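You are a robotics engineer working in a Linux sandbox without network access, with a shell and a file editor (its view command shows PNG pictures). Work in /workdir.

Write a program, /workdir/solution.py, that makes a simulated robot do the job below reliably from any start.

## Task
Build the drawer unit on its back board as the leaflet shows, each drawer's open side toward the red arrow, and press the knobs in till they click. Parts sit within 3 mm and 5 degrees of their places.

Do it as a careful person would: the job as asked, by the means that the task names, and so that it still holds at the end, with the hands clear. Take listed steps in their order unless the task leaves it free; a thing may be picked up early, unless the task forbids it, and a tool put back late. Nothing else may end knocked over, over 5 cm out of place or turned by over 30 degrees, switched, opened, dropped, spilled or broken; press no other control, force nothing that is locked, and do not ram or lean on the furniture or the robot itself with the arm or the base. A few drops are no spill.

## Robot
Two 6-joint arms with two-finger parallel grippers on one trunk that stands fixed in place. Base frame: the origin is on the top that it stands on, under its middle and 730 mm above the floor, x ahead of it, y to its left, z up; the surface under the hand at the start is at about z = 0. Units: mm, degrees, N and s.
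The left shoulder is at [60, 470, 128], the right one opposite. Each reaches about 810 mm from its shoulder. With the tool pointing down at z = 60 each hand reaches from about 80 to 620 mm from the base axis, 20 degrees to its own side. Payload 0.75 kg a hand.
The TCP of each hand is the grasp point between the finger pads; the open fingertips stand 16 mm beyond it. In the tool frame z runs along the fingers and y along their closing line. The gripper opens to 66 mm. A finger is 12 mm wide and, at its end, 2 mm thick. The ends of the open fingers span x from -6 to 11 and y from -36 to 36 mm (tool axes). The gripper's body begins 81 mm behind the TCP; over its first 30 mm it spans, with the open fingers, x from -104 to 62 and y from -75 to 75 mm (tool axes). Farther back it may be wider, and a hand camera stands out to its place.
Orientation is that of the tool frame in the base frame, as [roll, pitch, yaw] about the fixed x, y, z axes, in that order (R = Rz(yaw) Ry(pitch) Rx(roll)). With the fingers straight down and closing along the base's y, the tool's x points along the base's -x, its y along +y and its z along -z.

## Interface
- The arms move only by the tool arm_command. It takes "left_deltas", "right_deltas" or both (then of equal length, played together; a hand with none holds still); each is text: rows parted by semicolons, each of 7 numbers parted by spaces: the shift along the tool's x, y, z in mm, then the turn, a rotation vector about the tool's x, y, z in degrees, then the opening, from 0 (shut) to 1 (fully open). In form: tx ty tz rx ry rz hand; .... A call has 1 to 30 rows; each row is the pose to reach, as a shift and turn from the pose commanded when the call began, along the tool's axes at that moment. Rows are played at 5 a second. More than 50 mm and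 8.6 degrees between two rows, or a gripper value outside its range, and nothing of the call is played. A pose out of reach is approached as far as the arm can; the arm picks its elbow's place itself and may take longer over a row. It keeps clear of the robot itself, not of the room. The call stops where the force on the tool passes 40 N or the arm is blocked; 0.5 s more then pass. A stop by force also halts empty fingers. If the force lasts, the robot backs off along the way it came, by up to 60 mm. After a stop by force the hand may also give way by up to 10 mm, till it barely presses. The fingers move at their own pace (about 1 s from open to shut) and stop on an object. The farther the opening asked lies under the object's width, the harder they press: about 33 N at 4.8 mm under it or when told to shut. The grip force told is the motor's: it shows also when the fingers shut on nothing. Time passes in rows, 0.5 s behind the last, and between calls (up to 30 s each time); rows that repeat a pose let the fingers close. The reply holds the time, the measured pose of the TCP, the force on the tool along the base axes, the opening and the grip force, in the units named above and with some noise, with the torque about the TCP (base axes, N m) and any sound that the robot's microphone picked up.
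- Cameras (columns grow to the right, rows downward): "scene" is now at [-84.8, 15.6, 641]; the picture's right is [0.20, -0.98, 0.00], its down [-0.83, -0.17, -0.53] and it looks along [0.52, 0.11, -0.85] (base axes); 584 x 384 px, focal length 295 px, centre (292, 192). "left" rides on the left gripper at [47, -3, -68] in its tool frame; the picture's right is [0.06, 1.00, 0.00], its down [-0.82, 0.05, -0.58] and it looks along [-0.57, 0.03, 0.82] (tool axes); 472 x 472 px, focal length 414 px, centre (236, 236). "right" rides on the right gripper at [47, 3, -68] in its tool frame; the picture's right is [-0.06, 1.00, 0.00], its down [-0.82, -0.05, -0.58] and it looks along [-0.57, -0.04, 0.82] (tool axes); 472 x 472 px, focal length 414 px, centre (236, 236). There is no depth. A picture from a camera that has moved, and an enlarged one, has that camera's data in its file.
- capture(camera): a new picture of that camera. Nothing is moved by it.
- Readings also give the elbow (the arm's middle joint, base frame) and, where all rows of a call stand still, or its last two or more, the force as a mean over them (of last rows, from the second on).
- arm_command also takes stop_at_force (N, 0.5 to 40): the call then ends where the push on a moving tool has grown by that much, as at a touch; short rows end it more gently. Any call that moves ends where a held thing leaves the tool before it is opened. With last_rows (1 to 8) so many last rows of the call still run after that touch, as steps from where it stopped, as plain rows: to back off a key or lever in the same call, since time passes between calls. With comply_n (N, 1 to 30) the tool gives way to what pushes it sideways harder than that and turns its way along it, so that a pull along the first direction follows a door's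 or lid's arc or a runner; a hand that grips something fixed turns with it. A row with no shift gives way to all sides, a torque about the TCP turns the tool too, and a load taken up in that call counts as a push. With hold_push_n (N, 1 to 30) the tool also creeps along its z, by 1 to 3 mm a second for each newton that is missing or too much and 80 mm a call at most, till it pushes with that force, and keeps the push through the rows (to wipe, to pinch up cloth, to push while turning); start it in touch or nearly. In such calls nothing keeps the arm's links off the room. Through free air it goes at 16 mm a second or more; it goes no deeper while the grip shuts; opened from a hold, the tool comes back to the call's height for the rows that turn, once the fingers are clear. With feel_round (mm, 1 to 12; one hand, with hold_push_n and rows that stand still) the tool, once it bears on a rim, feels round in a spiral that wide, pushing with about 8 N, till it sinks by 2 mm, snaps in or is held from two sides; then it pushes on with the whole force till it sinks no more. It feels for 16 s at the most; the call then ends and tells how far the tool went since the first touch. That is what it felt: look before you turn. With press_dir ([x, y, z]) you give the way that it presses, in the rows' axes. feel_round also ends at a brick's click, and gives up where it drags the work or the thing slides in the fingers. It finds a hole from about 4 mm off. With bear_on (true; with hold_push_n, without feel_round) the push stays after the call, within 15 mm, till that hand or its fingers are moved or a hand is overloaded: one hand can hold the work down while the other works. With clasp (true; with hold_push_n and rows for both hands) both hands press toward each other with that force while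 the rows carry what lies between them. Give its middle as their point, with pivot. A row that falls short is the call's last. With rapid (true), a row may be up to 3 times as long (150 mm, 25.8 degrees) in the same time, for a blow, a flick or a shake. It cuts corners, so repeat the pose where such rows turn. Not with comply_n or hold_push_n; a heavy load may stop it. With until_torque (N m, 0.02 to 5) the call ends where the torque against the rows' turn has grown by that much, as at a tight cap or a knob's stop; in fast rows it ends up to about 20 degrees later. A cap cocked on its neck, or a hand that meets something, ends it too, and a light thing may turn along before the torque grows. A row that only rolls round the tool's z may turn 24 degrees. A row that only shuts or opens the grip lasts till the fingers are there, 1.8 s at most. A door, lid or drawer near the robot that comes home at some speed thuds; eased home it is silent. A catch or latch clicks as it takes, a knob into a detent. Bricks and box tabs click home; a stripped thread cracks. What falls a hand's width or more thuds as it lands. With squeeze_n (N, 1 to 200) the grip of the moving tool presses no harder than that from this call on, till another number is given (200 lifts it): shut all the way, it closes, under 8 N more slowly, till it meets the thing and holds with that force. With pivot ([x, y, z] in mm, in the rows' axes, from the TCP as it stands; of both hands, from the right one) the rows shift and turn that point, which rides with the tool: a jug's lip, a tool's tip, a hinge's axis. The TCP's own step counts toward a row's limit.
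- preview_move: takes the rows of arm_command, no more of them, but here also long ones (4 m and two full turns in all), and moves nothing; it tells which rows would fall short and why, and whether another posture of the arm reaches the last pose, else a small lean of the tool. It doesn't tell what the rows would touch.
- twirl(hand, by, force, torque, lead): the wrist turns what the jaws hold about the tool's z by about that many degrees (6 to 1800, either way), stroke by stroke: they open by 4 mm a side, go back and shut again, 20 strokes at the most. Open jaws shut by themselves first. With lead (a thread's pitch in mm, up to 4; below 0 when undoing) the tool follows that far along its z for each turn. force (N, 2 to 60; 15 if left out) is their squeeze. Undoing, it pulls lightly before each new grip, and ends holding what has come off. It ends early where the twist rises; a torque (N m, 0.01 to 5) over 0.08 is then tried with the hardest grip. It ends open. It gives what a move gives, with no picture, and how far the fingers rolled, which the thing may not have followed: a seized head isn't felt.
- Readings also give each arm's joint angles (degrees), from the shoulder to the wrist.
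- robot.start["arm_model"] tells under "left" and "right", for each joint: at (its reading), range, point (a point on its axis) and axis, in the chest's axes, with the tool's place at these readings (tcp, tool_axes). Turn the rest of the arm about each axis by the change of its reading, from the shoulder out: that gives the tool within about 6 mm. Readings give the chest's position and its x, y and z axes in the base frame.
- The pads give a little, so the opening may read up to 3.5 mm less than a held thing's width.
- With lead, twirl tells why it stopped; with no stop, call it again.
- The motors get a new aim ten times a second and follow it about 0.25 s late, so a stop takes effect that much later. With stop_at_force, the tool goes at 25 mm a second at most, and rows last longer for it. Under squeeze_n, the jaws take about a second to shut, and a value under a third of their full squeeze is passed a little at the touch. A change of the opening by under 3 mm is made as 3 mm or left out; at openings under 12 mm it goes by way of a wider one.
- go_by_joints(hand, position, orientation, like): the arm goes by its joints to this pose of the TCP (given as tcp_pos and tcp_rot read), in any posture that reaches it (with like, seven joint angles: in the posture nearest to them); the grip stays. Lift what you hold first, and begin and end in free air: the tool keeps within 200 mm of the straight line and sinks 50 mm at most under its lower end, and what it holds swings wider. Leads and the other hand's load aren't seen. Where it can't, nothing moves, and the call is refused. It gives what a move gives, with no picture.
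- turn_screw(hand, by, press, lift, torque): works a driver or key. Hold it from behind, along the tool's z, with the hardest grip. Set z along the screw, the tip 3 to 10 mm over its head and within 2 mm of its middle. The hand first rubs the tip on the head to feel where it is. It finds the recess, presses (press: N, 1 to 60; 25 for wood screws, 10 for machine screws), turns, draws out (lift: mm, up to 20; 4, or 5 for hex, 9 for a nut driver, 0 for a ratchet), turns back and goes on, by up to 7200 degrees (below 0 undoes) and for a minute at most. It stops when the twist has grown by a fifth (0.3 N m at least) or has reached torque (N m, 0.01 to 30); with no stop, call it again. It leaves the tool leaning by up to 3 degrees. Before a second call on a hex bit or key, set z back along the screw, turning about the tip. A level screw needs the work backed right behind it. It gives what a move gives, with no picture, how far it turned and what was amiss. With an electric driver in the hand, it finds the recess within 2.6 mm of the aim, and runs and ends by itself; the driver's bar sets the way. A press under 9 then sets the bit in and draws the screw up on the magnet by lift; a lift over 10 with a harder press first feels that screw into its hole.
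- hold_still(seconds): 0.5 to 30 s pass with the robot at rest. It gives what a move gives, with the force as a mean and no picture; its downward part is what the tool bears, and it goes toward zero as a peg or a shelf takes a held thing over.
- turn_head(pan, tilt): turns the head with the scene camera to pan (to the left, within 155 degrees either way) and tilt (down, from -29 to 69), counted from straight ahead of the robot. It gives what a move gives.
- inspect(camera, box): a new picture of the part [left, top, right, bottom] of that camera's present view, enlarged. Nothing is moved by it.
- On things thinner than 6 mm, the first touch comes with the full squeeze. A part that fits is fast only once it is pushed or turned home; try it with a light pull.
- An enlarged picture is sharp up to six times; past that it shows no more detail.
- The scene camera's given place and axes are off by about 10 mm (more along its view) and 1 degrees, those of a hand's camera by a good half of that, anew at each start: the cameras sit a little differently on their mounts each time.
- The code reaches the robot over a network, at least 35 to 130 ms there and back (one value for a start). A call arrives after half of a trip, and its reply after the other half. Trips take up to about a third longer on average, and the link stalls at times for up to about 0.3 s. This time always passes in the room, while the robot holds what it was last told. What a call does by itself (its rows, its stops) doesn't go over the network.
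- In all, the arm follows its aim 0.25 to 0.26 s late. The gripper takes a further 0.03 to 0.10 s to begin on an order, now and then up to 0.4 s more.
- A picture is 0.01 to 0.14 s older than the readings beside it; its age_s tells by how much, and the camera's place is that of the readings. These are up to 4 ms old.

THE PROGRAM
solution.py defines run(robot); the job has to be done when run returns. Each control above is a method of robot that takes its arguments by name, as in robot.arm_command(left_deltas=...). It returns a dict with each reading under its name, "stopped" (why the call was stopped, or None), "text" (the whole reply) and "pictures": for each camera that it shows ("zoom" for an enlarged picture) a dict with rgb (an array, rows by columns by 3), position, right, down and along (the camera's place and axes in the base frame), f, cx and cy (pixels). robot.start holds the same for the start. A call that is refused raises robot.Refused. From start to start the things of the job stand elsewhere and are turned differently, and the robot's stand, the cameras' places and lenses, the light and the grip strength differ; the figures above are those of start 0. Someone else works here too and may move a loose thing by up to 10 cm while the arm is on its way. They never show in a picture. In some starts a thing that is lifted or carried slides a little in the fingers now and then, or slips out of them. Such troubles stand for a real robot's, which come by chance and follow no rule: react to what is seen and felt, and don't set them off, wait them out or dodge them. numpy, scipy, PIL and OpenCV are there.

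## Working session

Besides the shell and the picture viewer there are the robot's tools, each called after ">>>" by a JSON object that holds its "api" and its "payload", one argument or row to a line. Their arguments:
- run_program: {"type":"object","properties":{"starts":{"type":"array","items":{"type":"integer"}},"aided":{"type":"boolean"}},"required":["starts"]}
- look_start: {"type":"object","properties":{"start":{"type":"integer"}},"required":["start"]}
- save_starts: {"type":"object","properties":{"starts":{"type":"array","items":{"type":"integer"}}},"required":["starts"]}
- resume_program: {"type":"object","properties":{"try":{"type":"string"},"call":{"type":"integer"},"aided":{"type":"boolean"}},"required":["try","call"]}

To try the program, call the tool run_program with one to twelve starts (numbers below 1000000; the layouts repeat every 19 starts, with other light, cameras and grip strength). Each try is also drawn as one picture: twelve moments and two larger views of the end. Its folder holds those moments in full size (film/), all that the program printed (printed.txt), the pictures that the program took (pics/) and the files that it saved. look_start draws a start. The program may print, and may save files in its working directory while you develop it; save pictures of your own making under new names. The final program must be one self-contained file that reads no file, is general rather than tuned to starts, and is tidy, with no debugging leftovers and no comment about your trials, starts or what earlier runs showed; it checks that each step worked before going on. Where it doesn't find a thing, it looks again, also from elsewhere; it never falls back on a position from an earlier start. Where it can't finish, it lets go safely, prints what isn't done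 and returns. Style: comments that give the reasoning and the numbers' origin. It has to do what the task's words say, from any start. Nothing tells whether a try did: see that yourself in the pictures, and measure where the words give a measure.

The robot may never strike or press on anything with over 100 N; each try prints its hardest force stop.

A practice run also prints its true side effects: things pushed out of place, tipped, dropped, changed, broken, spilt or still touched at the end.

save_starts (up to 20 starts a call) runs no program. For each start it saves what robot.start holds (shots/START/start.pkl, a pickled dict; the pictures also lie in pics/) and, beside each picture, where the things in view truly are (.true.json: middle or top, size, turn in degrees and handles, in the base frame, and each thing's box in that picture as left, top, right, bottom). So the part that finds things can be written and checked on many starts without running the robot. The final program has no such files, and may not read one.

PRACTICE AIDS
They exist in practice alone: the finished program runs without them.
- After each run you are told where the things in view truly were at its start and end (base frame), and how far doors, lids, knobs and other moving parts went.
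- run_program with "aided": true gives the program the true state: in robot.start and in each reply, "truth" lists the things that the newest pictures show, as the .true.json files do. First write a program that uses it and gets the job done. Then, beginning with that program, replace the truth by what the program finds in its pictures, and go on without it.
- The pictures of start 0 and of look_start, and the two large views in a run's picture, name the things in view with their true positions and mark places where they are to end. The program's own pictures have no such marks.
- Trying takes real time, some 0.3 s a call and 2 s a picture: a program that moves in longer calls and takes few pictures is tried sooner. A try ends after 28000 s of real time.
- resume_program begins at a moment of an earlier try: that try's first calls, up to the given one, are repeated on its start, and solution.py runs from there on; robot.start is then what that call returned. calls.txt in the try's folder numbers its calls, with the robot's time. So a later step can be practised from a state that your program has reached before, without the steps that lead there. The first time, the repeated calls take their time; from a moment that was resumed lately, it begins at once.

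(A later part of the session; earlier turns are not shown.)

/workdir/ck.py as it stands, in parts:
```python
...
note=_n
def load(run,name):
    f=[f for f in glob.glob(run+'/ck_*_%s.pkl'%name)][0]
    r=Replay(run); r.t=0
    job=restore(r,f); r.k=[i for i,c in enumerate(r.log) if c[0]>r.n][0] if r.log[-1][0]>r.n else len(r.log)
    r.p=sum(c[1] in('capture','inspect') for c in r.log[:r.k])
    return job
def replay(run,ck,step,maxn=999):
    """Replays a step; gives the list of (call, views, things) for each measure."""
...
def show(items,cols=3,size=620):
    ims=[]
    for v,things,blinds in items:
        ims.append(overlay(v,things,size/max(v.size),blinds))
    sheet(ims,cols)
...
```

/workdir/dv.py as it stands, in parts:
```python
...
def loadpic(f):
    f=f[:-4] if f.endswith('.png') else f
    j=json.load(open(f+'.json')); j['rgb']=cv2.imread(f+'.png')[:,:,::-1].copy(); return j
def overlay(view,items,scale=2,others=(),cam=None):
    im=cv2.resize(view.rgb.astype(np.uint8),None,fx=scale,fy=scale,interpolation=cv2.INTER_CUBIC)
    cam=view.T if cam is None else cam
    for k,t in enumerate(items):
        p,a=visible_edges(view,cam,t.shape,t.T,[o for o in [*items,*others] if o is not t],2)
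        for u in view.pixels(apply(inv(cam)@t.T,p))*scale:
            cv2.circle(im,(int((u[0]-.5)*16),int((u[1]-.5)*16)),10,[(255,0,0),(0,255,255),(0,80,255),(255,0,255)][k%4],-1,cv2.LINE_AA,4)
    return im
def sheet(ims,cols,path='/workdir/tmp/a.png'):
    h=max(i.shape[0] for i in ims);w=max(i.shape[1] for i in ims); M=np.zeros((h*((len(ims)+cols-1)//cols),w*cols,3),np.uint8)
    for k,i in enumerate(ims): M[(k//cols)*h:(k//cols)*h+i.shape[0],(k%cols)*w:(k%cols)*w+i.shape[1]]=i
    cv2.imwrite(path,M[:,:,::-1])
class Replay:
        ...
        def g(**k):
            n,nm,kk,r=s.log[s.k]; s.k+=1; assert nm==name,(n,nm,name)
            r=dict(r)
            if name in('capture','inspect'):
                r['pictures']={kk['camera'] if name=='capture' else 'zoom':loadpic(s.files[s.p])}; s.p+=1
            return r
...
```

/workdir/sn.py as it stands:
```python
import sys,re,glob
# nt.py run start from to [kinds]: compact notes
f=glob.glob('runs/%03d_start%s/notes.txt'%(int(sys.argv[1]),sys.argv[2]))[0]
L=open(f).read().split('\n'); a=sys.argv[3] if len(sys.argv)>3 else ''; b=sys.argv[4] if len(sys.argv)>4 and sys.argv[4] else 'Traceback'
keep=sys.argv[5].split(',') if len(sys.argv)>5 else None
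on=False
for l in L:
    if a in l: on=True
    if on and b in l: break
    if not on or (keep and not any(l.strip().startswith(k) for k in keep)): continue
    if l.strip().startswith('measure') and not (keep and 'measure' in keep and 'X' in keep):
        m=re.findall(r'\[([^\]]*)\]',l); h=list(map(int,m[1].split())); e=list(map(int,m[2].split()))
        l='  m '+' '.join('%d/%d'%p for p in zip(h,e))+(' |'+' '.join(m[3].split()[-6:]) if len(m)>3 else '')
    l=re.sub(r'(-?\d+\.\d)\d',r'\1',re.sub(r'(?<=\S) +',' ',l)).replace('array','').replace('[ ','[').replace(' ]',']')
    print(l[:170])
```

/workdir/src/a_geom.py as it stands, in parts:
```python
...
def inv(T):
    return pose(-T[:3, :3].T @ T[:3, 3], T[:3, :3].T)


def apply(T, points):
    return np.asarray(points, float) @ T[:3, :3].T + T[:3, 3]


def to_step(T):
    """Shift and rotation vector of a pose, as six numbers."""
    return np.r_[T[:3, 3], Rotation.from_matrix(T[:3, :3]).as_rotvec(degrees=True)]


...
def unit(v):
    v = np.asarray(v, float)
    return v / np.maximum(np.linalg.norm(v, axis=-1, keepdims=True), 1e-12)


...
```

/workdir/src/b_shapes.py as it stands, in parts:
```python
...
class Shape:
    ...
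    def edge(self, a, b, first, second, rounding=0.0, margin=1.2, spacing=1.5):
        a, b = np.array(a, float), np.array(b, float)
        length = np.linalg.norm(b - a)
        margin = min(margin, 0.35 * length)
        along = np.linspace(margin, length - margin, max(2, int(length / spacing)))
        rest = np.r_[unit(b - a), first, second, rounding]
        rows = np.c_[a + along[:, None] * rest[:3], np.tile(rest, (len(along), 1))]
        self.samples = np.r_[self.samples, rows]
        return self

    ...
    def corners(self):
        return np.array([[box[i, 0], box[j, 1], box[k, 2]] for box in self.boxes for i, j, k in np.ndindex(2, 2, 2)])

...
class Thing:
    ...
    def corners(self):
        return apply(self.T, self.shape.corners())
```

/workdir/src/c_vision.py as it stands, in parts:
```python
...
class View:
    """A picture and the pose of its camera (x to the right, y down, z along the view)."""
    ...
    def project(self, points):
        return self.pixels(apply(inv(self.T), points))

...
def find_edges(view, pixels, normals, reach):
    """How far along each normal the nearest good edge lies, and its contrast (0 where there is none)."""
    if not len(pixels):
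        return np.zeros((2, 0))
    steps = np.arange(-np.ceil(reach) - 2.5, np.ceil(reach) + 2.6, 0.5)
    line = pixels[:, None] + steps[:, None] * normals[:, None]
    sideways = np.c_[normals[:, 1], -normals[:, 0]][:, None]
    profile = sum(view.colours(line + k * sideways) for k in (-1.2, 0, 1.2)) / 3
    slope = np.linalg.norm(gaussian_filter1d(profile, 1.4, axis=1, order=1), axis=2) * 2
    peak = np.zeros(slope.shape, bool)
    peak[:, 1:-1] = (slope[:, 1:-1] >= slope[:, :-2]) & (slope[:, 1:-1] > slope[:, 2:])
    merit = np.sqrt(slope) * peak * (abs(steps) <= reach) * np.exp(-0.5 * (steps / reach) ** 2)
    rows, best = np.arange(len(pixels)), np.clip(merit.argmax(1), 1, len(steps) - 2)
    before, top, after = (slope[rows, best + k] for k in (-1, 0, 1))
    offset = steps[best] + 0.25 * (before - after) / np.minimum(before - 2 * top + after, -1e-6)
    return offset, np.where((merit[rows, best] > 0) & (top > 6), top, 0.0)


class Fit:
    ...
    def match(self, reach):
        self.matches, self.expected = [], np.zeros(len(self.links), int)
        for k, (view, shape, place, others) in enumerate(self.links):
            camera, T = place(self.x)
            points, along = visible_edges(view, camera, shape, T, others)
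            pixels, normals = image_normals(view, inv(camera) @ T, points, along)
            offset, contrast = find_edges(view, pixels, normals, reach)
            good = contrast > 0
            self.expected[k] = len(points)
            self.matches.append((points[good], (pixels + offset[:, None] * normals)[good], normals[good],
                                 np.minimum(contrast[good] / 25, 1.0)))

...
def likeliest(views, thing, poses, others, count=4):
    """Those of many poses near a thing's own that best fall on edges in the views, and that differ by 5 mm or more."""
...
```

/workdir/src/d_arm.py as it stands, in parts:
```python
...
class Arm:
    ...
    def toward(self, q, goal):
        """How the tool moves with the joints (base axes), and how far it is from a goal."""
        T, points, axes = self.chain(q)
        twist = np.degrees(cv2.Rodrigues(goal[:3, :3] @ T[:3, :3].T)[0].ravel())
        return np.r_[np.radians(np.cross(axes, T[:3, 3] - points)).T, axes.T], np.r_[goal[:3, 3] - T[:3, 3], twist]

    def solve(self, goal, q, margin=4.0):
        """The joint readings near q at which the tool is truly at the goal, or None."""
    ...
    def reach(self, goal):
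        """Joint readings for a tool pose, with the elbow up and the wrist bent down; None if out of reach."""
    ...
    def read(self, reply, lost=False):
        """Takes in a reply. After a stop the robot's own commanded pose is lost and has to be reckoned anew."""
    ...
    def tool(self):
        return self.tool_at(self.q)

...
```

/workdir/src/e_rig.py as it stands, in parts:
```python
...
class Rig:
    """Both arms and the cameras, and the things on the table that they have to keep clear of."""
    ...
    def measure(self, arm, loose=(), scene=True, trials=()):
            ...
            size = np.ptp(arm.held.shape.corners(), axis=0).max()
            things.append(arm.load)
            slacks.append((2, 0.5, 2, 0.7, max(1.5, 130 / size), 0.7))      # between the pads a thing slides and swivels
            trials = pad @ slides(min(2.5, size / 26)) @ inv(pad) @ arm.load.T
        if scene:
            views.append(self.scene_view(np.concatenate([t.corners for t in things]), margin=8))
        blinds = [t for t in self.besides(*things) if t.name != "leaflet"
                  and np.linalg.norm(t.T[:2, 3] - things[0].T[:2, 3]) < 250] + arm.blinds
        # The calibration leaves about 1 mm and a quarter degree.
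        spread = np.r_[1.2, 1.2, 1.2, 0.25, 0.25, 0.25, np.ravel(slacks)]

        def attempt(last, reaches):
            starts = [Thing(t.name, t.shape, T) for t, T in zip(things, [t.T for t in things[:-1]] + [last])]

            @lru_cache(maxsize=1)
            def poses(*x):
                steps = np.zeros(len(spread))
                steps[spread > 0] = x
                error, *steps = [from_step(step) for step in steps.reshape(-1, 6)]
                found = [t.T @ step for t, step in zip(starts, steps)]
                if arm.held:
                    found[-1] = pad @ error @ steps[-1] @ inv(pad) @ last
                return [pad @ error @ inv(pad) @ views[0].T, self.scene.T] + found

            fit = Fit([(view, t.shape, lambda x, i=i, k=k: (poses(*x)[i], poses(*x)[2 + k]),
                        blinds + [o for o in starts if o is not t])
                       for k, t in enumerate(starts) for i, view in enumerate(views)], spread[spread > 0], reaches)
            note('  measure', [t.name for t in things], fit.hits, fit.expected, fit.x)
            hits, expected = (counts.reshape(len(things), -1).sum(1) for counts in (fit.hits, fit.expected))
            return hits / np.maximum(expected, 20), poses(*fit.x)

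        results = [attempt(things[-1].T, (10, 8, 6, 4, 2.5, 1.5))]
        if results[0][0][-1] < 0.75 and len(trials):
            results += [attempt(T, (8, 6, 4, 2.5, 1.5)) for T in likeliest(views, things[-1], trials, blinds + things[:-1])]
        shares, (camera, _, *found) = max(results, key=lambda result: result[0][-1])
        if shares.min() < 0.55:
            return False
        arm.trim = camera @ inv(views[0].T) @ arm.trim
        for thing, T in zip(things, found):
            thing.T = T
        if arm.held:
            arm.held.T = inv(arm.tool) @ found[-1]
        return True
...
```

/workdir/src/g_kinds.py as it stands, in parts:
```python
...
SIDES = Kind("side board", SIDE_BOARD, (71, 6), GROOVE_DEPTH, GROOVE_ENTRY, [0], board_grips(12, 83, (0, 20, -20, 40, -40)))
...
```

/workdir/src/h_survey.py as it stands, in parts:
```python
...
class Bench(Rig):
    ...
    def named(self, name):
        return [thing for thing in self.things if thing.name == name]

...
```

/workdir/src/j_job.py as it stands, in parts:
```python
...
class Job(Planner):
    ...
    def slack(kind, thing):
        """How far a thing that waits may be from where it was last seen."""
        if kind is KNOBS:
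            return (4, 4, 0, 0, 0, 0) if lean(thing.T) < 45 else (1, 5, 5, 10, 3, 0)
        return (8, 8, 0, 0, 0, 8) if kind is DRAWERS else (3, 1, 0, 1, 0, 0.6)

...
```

```bash
cd /workdir && cat >> ck.py <<'E'
import dv
def quiet(): dv.note=lambda *a:None
E
cat > t.py <<'E'
from ck import *
quiet()
P=Job.play; M=Rig.move; last={}
def move(self,arm,*g,**k):
    M(self,arm,*g,**k); last['goal']=g[-1]; last['q']=arm.q.copy(); last['tool']=arm.tool; last['qg']=arm.solve(g[-1],arm.q)
def play(self,arm,kind,place,corner,rows):
    if rows is kind.entry[0] and kind is not SIDES:
        seat=self.unit.T@place; i,j=np.sign(corner[:2])
        f=lambda tool:(apply(inv(seat)@tool@arm.held.T,corner)-corner-[0,0,kind.rim])*[i,j,1]
        h=f(last['tool'])-f(last['goal']); dq=last['q']-last['qg']
        pr=self.press
        def press(a,steps):
            r=pr(a,steps); print(s,kind.name[:5],'hover err',h.round(1),'dq',dq.round(2),'end',f(a.tool).round(1)); return r
        self.press=press
        r=P(self,arm,kind,place,corner,rows); del self.press
        print('      seen',f(arm.tool).round(1)); return r
    return P(self,arm,kind,place,corner,rows)
Rig.move=move; Job.play=play
for s in (0,2,12,15):
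  for ck_,st in (('s1',2),('s2',3),('s3',4),('s4',5)):
    try: job,o=replay('runs/016_start%d'%s,ck_,st,9)
    except IndexError: continue
E
python3 t.py | grep -v Keyb
```

```text
0 cross hover err [ 1.   1.2 -1. ] dq [ 0.06  0.3  -0.09  0.23  0.06  0.12] end [-2.2  2.4 -5.2]
      seen [-1.8  0.3 -3.7]
0 cross hover err [-0.1  0.5 -2.2] dq [ 0.03  0.17  0.15 -0.07 -0.13  0.15] end [-2.1  3.5 -9.8]
      seen [-2.1  4.6 -9.5]
0 cross hover err [ 0.1  0.9 -4.7] dq [-0.03  0.48  0.12 -0.12 -0.05 -0.06] end [ -1.3   4.3 -11.6]
      seen [ -1.6   5.2 -11.1]
2 cross hover err [-0.9  0.5 -0.9] dq [ 0.05  0.02  0.08  0.1  -0.23  0.06] end [-2.2  1.5 -5.7]
      seen [-2.8 -0.  -5.1]
2 cross hover err [-0.1  0.5  0.3] dq [-0.09 -0.01 -0.02  0.05  0.03 -0.03] end [-1.4 -0.  -5.5]
      seen [ 0.  -0.4 -4.5]
2 long  hover err [-0.2  0.3  0.5] dq [-0.13  0.01 -0.06  0.09  0.09 -0.18] end [-1.3  0.8 -4.9]
      seen [-0.8 -0.3 -5.1]
Trouble('a short divider could not be put in')
12 cross hover err [ 0.3 -0.3 -1.3] dq [ 0.01  0.09  0.16  0.11 -0.29  0.12] end [-2.   0.5 -6.7]
      seen [ 0.3  0.2 -4.3]
12 cross hover err [ 0.1 -0.3 -1. ] dq [-0.    0.27  0.01 -0.07  0.01  0.07] end [-2.1  1.4 -6.6]
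      seen [-3.2  0.9 -8. ]
12 long  hover err [ 0.6 -0.7 -1.5] dq [ 0.14  0.28 -0.04 -0.05 -0.14 -0.01] end [-1.4  1.  -6.3]
      seen [ 0.1  0.3 -3.7]
12 short hover err [-0.7  0.4  0.1] dq [-0.19 -0.01 -0.01  0.02 -0.05 -0.45] end [-2.4  1.5 -4.8]
      seen [-0.9 -0.1 -4.5]
Trouble('a short divider could not be put in')
15 cross hover err [-0.1  0.3 -1.5] dq [-0.07  0.31 -0.2   0.22  0.2  -0.11] end [-2.1  4.4 -8.7]
      seen [-4.4  4.8 -9.4]
15 cross hover err [-0.7 -0.  -1.3] dq [-0.    0.03  0.15 -0.16 -0.06 -0.38] end [-4.2  2.8 -8.6]
      seen [-3.8  3.4 -8.9]
15 cross hover err [-0.  -0.5 -0.4] dq [ 0.01 -0.01  0.11  0.07 -0.07 -0.12] end [-4.4  2.4 -8.4]
      seen [-4.3  2.5 -8.6]
```

```bash
cd /workdir && python3 sn.py 16 2 'plan short' 'again' | head -40; python3 sn.py 16 12 'plan short' 'again' | head -40
```

```text
plan short divider None 0.0 ('left', ([197.4, 334.4, 8.]), 0, 6, False) t 297.7 call 196
  m 92/124 |0.0 -0.0 0.8 0.4 -0.1 -0.0
  m 113/130 |0.0 0.0 1.7 0.5 0.0 0.1
  m 82/121 |0.0 -0.0 2.3 0.4 -0.1 -0.0
  m 90/154 |0.0 0.0 3.2 0.3 -0.2 0.1
  m 29/92 |0. -0.1 0.1 -0.0 0.1 -0.5
  at grip [0.4 -0.7 1.9 0.1 0.3 -0.1]
  width 4.8
  m 114/170 88/209 |-1.0 0.5 2.4 0.3 -0.5 0.2
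  m 100/141 123/191 |-1.9 0.0 -0.4 -0.1 0.2 0.1
  m 101/143 117/186 |0.3 0.0 1.8 -0.1 -2.4 0.0
  m 87/137 48/213 |-0.4 0.2 3.3 -0.0 -0.6 1.
  m 106/167 88/207 |-0.8 0.4 1.9 0.2 -0.4 0.1
insert short divider [] t 309.3
TROUBLE the short divider can't be brought to its place t 309.3 call 204
plan short divider None 0.0 ('left', ([225.2, 475.0, 8.]), 0, 6, False) t 251.3 call 166
  m 69/90 |-0.0 0.0 -1.7 -0.2 0.4 0.1
  at grip [-0.6 -0.3 1.8 0.5 0.0 0.0]
  width 4.8
  m 36/107 185/263 |-0.7 0.5 0.7 -0.6 0.4 -0.0
  m 60/112 174/262 |0.3 0.4 0.4 -0.7 0.4 -0.0
  m 52/112 186/263 |0.9 0.3 -1.3 -0.7 3.2 -0.0
  m 62/120 112/269 |0.6 0.2 -2.1 -1.3 -0.1 0.2
  m 62/112 181/265 |3.4 0.3 -0.6 -0.8 -5.2 -0.0
insert short divider [0, 0, 0, 0, 0, 0, 0, 0] t 263.9
  m 632/789 1068/1181 93/111 123/128 |0.2 -0.1 -0.1 0.4 -0.0 0.1
  played [-2.1 1.4 75.8 -14.8 5.0 0.8] [-8.9 8.6 -1.6]
  m 449/743 953/1043 83/110 95/110 |-0.5 0.1 -0.1 0.0 -1.5 0.1
  off [-0.7 -0.4 74.4 -14.8 3.2 0.8]
  played [1.3 0.7 65.7 -0.1 -0.0 0.0] [1.3 -5.5 5.5]
  m 476/605 946/1005 49/104 13/45 |3.6 0.3 -2.1 0.2 1.5 0.4
  m 475/603 947/1007 64/121 13/27 |-1.6 0.2 -4.7 0.3 0.3 0.4
  m 474/603 950/1009 63/109 34/43 |-1.1 0.0 -0.0 -0.2 0.3 -0.1
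  m 476/600 947/1008 89/132 21/29 |-0.3 0.2 -2.1 0.2 0.6 0.3
  m 473/602 946/1006 64/130 13/30 |-1.8 0.2 -4.6 -0. -0.3 0.7
  off [-1.9 0.0 70.5 -0.6 9.6 -0.4]
insert short divider [] t 279.9
TROUBLE the short divider can't be brought to its place t 279.9 call 185
```

```bash
cd /workdir && cat > t.py <<'E'
from ck import *
quiet()
job,o=replay('runs/016_start2','s4',5,2)
j2,o2=replay('runs/016_start12','s4',5,5)
L=[(o[0][1][0],o[0][2],o[0][3])]+[(o[1][1][k],o[1][2],o[1][3]) for k in (0,1)]+[(o2[1][1][k],o2[1][2],o2[1][3]) for k in (0,1)]+[(o2[3][1][1],o2[3][2],o2[3][3])]+[(o2[4][1][k],o2[4][2],o2[4][3]) for k in (0,1)]
show(L,3,600)
E
python3 t.py | grep -v Keyb
```

```text
(no output)
```

View /workdir/tmp/a.png

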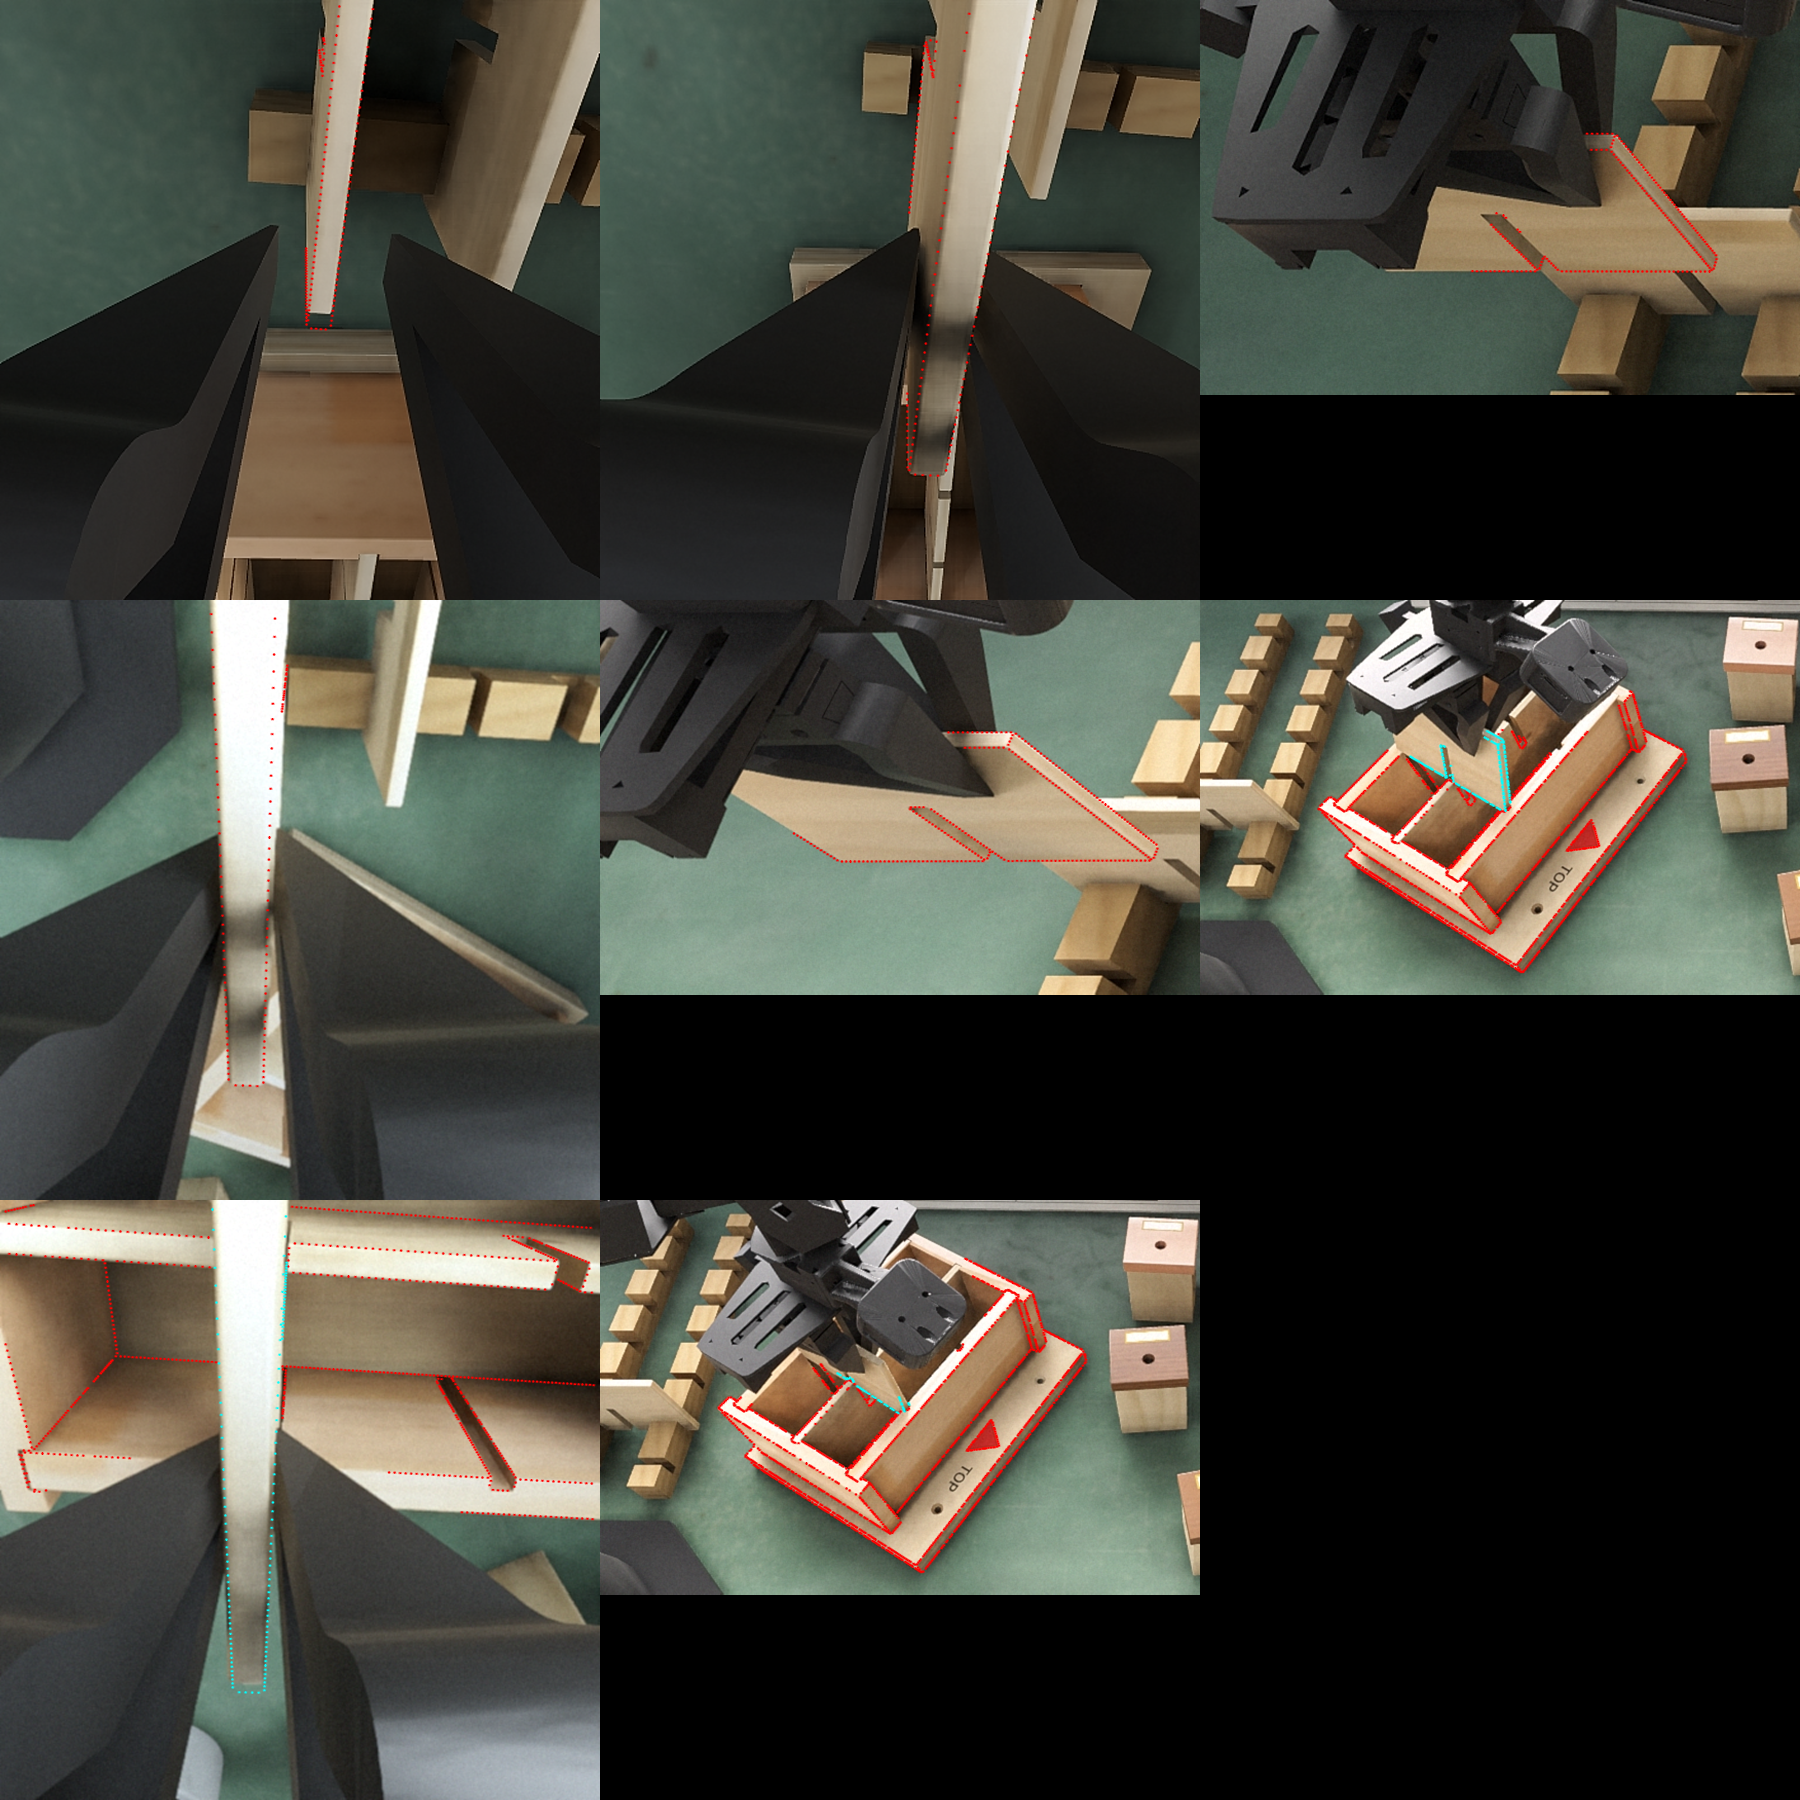

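```bash
cd /workdir && rm -rf tmp/src_c4 && cp -r src tmp/src_c4 && python3 - <<'E'
import re
def sub(f,a,b,n=1):
    s=open('src/'+f).read(); assert s.count(a)>=1,(f,a); open('src/'+f,'w').write(s.replace(a,b) if n==0 else s.replace(a,b,n))
sub('b_shapes.py',"max(2, int(length / spacing)))","max(5, int(length / spacing)))")
sub('c_vision.py','''    steps = np.arange(-np.ceil(reach) - 2.5, np.ceil(reach) + 2.6, 0.5)
''','''    steps, reach = np.arange(-np.ceil(reach.max()) - 2.5, np.ceil(reach.max()) + 2.6, 0.5), reach[:, None]
''')
sub('c_vision.py','''            offset, contrast = find_edges(view, pixels, normals, reach)
''','''            # The shapes are true to about a third of a millimetre, which is more than a pixel close to a camera.
            coarse = np.maximum(0.35 * view.f / apply(inv(camera) @ T, points)[:, 2], 1.0)
            offset, contrast = find_edges(view, pixels, normals, np.maximum(reach, 1.5 * coarse))
''')
sub('c_vision.py','''(pixels + offset[:, None] * normals)[good], normals[good],
                                 np.minimum(contrast[good] / 25, 1.0)))''','''(pixels + offset[:, None] * normals)[good],
                                 (normals / coarse[:, None])[good], np.minimum(contrast[good] / 25, 1.0)))''')
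sub('e_rig.py','''        # The calibration leaves about 1 mm and a quarter degree.
        spread = np.r_[1.2, 1.2, 1.2, 0.25, 0.25, 0.25, np.ravel(slacks)]
''','''        # The calibration leaves 1 to 2 mm and a quarter degree.
        spread = np.r_[1.2, 1.2, 1.8, 0.25, 0.25, 0.25, np.ravel(slacks)]
''')
sub('e_rig.py','''            note('  measure', [t.name for t in things], fit.hits, fit.expected, fit.x)
            hits, expected = (counts.reshape(len(things), -1).sum(1) for counts in (fit.hits, fit.expected))
            return hits / np.maximum(expected, 20), poses(*fit.x)

        results = [attempt(things[-1].T, (10, 8, 6, 4, 2.5, 1.5))]
        if results[0][0][-1] < 0.75 and len(trials):
            results += [attempt(T, (8, 6, 4, 2.5, 1.5)) for T in likeliest(views, things[-1], trials, blinds + things[:-1])]
        shares, (camera, _, *found) = max(results, key=lambda result: result[0][-1])
        if shares.min() < 0.55:
''','''            hits, expected = (counts.reshape(len(things), -1).sum(1) for counts in (fit.hits, fit.expected))
            # Edges found count for a fit and edges missed against it; one that is far from what was expected needs more.
            moved = np.linalg.norm(apply(last, things[-1].shape.corners()) - things[-1].corners, axis=1).mean()
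            surprise = ((fit.x / fit.spread) ** 2).sum() + (moved / 1.5) ** 2
            merit = (hits - 0.6 * expected).sum() - 8 * np.log1p(surprise / 4)
            note('  measure', [t.name for t in things], fit.hits, fit.expected, fit.x, round(merit))
            return merit, hits / np.maximum(expected, 20), poses(*fit.x)

        results = [attempt(things[-1].T, reaches) for reaches in ((5, 4, 2.5, 1.5), (14, 11, 8, 6, 4, 2.5, 1.5))]
        if max(shares[-1] for _, shares, _ in results) < 0.8 and len(trials):
            results += [attempt(T, (8, 6, 4, 2.5, 1.5)) for T in likeliest(views, things[-1], trials, blinds + things[:-1])]
        _, shares, (camera, _, *found) = max(results, key=lambda result: result[0])
        if shares.min() < 0.55:
''')
E
cat > t.py <<'E'
from ck import *
import dv
rows=[]
def nt(*a):
    if a[0]=='  measure': rows.append(a)
dv.note=nt
M=Rig.measure
def measure(self,arm,loose=(),**k):
    rows.clear(); before=arm.held and arm.held.T.copy(); t=time.time(); r=M(self,arm,loose,**k)
    b=max(rows,key=lambda a:a[-1])
    print(s,b[1][-1][:5],len(rows),rows.index(b),' '.join('%d/%d'%p for p in zip(b[2],b[3])),[a[-1] for a in rows], (to_step(inv(before)@arm.held.T).round(1) if arm.held else b[4][:3].round(1)), '%.1fs'%(time.time()-t), '' if r else 'FAIL')
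    return r
Rig.measure=measure
for s,L in ((0,[('s0',1,1),('s2',3,6)]),(2,[('s2',3,1),('s4',5,2)]),(12,[('s1',2,7),('s3',4,8),('s4',5,5)])):
  for ck_,st,n in L:
    try: job,o=replay('runs/016_start%d'%s,ck_,st,n)
    except IndexError: continue
E
python3 t.py | grep -v Keyb | sed 's/  */ /g'
```

```text
0 side 6 1 127/171 [13, 16, 13, -24, -11, -38] [-0.6 0.1 4.3] 0.4s 
0 cross 2 1 166/205 [39, 41] [-0. -0.1 1.4] 0.1s 
0 cross 2 0 168/173 363/381 [197, 188] [-0.1 -0.1 -0.4 0.1 0.2 0. ] 0.2s 
0 cross 2 0 18/33 951/1080 155/171 211/220 [432, 316] [ 0.3 0. -0.2 0. -0.3 -0. ] 0.5s Traceback (most recent call last):
  File "/workdir/t.py", line 16, in <module>
    try: job,o=replay('runs/016_start%d'%s,ck_,st,n)
               ~~~~~~^^^^^^^^^^^^^^^^^^^^^^^^^^^^^^^
  File "/workdir/ck.py", line 23, in replay
    try: job.do(STEPS[step])
         ~~~~~~^^^^^^^^^^^^^
  File "/workdir/src/j_job.py", line 254, in do
    self.insert(self.holder(), step)
    ~~~~~~~~~~~^^^^^^^^^^^^^^^^^^^^^
  File "/workdir/src/j_job.py", line 139, in insert
    offset = self.play(arm, kind, place, corner, phase)
  File "/workdir/src/j_job.py", line 110, in play
    self.check(arm)
    ~~~~~~~~~~^^^^^
  File "/workdir/src/j_job.py", line 115, in check
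    if not self.holds(arm) or not self.measure(arm, [(self.unit, UNIT_SLACK)]):
                                  ~~~~~~~~~~~~^^^^^^^^^^^^^^^^^^^^^^^^^^^^^^^^
  File "/workdir/ck.py", line 18, in measure
    views.clear(); r=me(arm,loose,**k); views[0].T=arm.tool@arm.mount
                     ~~^^^^^^^^^^^^^^^
  File "/workdir/t.py", line 11, in measure
    print(s,b[1][-1][:5],len(rows),rows.index(b),' '.join('%d/%d'%p for p in zip(b[2],b[3])),[a[-1] for a in rows], (to_step(inv(before)@arm.held.T).round(1) if arm.held else b[4][:3].round(1)), '%.1fs'%(time.time()-t), '' if r else 'FAIL')
                                   ~~~~~~~~~~^^^
ValueError: The truth value of an array with more than one element is ambiguous. Use a.any() or a.all()
```

```bash
cd /workdir && sed -i 's/else (3, 1, 0, 1, 0, 0.6)/else (3, 1, 2, 1, 0, 0.6)/' src/j_job.py && sed -i 's/rows.index(b)/[a is b for a in rows].index(True)/' t.py && python3 t.py | grep -v Keyb | sed 's/  */ /g'
```

```text
0 side 2 1 147/172 [35, 36] [-0.7 0.2 2.4] 0.1s 
0 cross 2 0 166/204 [42, 39] [-0. -0.1 0.7] 0.1s 
0 cross 2 0 168/173 363/380 [198, 188] [-0.1 -0.1 -0.6 0.1 0.2 0. ] 0.2s 
0 cross 2 0 18/33 951/1080 155/171 211/220 [432, 327] [ 0.3 0. -0.2 0. -0.3 -0. ] 0.6s 
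0 cross 2 1 77/89 954/1109 160/172 217/226 [449, 450] [ 0. 0.1 0. 0. -0.1 0. ] 0.6s 
0 cross 2 0 199/204 817/1027 162/174 190/200 [403, 337] [-0.7 -0.3 -0.1 -0.3 0.6 0.6] 0.6s 
0 cross 2 0 95/112 951/1089 154/174 221/229 [458, 458] [ 0.1 0.2 -0.2 0.1 0. -0.1] 0.6s 
2 cross 6 5 121/180 [-15, -42, -51, -28, -51, -9] [-0.4 0.2 4.6] 0.3s 
2 short 2 1 121/129 [36, 41] [ 0.2 -0.6 -0.9] 0.1s 
2 short 6 1 114/145 123/189 [-1, 34, 33, 32, 25, 14] [-1.4 0.2 1.2 0.1 0.4 -0.1] 0.7s 
12 cross 2 0 183/190 [67, 65] [-0. 0.3 -0.4] 0.1s 
12 cross 2 0 163/174 307/375 [138, 137] [ 0.9 0.8 -0.1 0.6 -0. -0.3] 0.2s 
12 cross 2 1 239/279 786/836 154/172 277/286 [510, 511] [-0. 0.3 -0. 0.3 0. 0.1] 0.6s 
12 cross 2 1 142/234 820/863 150/173 262/275 [442, 443] [ 1.5 -0.7 0.2 -0.7 -1.6 -0.2] 0.6s 
12 cross 2 0 244/315 763/970 157/170 236/245 [378, 347] [-0.7 -0.4 0. -0.4 0.6 0.1] 0.6s 
12 cross 2 0 189/218 889/977 159/172 203/213 [491, 453] [-0.2 0.1 0.1 0.1 0.1 0. ] 0.6s 
12 cross 2 0 157/177 779/853 165/174 94/102 [409, 408] [-0.2 -0.5 0. -0.7 0.2 0.1] 0.6s 
12 long 6 3 175/227 [6, 16, 16, 25, 17, 16] [-0.1 0.4 2. ] 0.4s 
12 long 6 2 149/203 368/411 [21, 58, 133, 126, 133, 9] [-6.6 1.6 -0.6 0.7 -0.1 0.3] 0.9s 
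12 long 2 1 433/478 906/1000 150/202 366/379 [455, 609] [ 0.4 -1. -5.1 -0.1 0.4 -0.2] 0.7s 
12 long 2 1 474/540 942/1026 170/206 349/365 [645, 649] [ 1. -0.6 0.1 -0.6 -1.2 -0.6] 0.7s 
12 long 2 1 362/539 931/1016 154/208 241/263 [465, 468] [ 0.5 0.2 0.2 0.1 -0.2 0.3] 0.7s 
12 long 6 0 348/466 1050/1120 139/210 219/242 [532, 530, 531, 523, 522, 519] [0. 0.1 0.2 0.1 0.1 0.3] 2.6s 
12 long 2 0 207/239 1031/1107 157/209 149/160 [509, 509] [-1.1 -1.1 -0.2 -0.8 0.9 0.1] 0.6s 
12 long 2 1 403/497 1113/1164 147/200 196/203 [613, 617] [-0.4 -0.7 0.2] 0.6s 
12 short 2 0 71/88 [16, 16] [-0.4 0.3 0.7] 0.0s 
12 short 6 1 76/109 183/265 [24, 29, 15, 20, -35, 20] [ 0.7 1.1 -1.3 0.8 0.4 0.1] 0.6s 
12 short 2 1 629/787 1067/1184 103/112 126/130 [591, 592] [ 0.9 -0.6 -0.7 -0.4 0.2 -0.2] 0.6s 
12 short 2 0 480/740 954/1045 93/112 97/111 [416, 414] [ 1.8 0.2 -0.7 -0. -1.6 -0. ] 0.6s 
12 short 2 0 484/600 945/1005 94/111 38/43 [504, 502] [-0.7 0.1 -0.2 0.2 0.6 0. ] 0.6s 
```

```bash
cd /workdir && cat > t.py <<'E'
from ck import *
quiet()
_,a=replay('runs/016_start2','s2',3,1)
_,b=replay('runs/016_start12','s3',4,5)
show([(o[1][0],o[2],o[3]) for o in (a[0],b[0],b[1],b[4])],2,850)
E
python3 t.py | grep -v Keyb
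```

```text
(no output)
```

View /workdir/tmp/a.png

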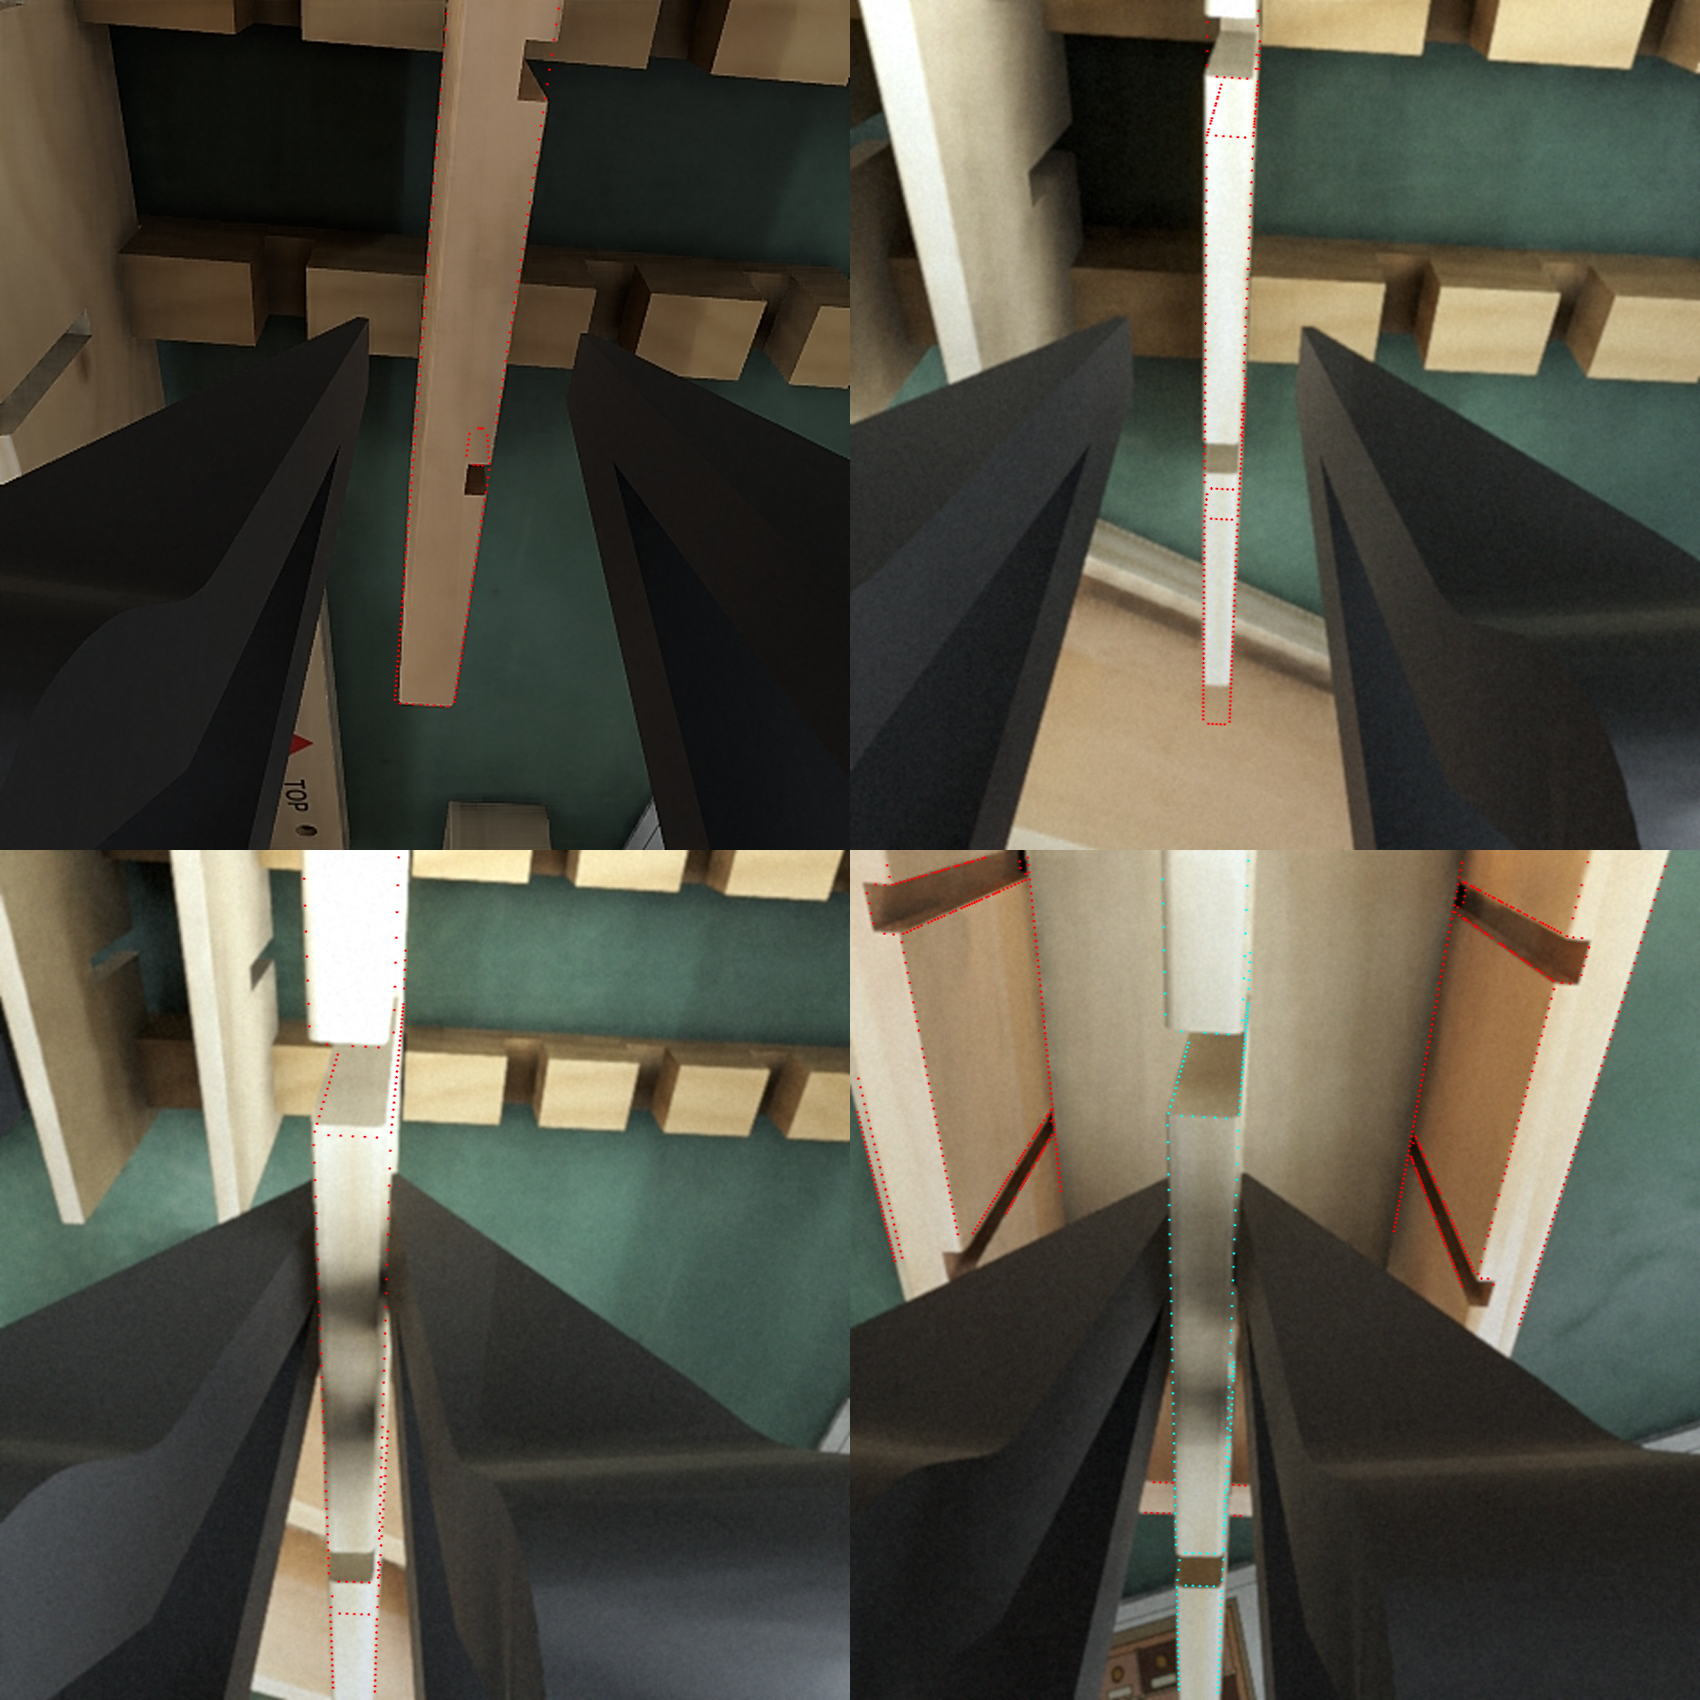

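```bash
cd /workdir && cat > t.py <<'E'
from ck import *
quiet()
ims=[]
for s,ckn,name in ((2,'s2','cross board'),(12,'s3','long divider')):
    run='runs/016_start%d'%s
    job=load(run,ckn); r=job.robot; th=job.named(name)[0]
    caps=[(c,f) for c,f in zip([c for c in r.log if c[1] in('capture','inspect')],r.files)]
    print(s,[(c[0],c[2]['camera'][0]) for c,f in caps if r.n<c[0]<r.n+26])
    if s==2: use=[c for c in caps if c[0][0]>r.n and c[0][2]['camera']=='left'][:2]
    else: use=[c for c in caps if c[0][0]>r.n and c[0][2]['camera']=='left'][:1]
    for c,f in use:
        p=loadpic(f); v=View(p); arm=job.left; arm.trim=arm.base
        prev=[x for x in r.log if x[0]<c[0] and x[1]=='arm_command'][-1]
        arm.read(prev[3]); q0=arm.q.copy()
        sl,mi=arm.toward(arm.q,v.given@inv(arm.given_mount)); arm.q=arm.q+np.linalg.solve(sl.T@sl+1e-4*np.eye(6),sl.T@mi)
        v.T=arm.tool@arm.mount
        print(c[0],'age',p.get('age_s'),'q',arm.q.round(1),'dq',(arm.q-q0).round(2),prev[3]['left_contact_force'])
        ims.append(overlay(v,job.named(name),1.2))
    if s==12:
        v=job.scene; im=overlay(v,[t for t in job.things if t.name.endswith(('board','divider'))],4); 
        px=(v.project(th.T[:3,3][None])[0]*4).astype(int); ims.append(im[max(0,px[1]-280):px[1]+280,max(0,px[0]-280):px[0]+280])
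sheet(ims,4)
E
python3 t.py | grep -v Keyb
```

```text
2 [(125, 'l'), (129, 's'), (130, 's'), (131, 's'), (132, 's'), (133, 's'), (134, 's'), (135, 's'), (136, 's'), (137, 's'), (138, 's'), (139, 's'), (140, 's'), (142, 'l'), (147, 'l'), (148, 's')]
125 age 0.104 q [ 24.8  -0.2 110.6  -1.6  69.5 -64.4] dq [ 0.05  0.05 -0.11  0.01  0.1   0.09] [-2.5, 1.6, -4.4]
142 age 0.127 q [ 25.1  -0.6 110.7  -1.8  69.7 -64.3] dq [ 0.03  0.02 -0.09  0.02  0.12  0.04] [-6.2, 2.8, -3.7]
12 [(140, 'l'), (145, 'l'), (146, 's'), (148, 'l'), (149, 's'), (152, 'l'), (153, 's'), (155, 'l'), (156, 's'), (158, 'l'), (159, 's'), (161, 'l'), (162, 's')]
140 age 0.026 q [ -2.3 -19.4 131.6  -1.5  69.6 -91.3] dq [-0.1  -0.06  0.09  0.04  0.03 -0.09] [1.4, -0.8, -3.0]
```

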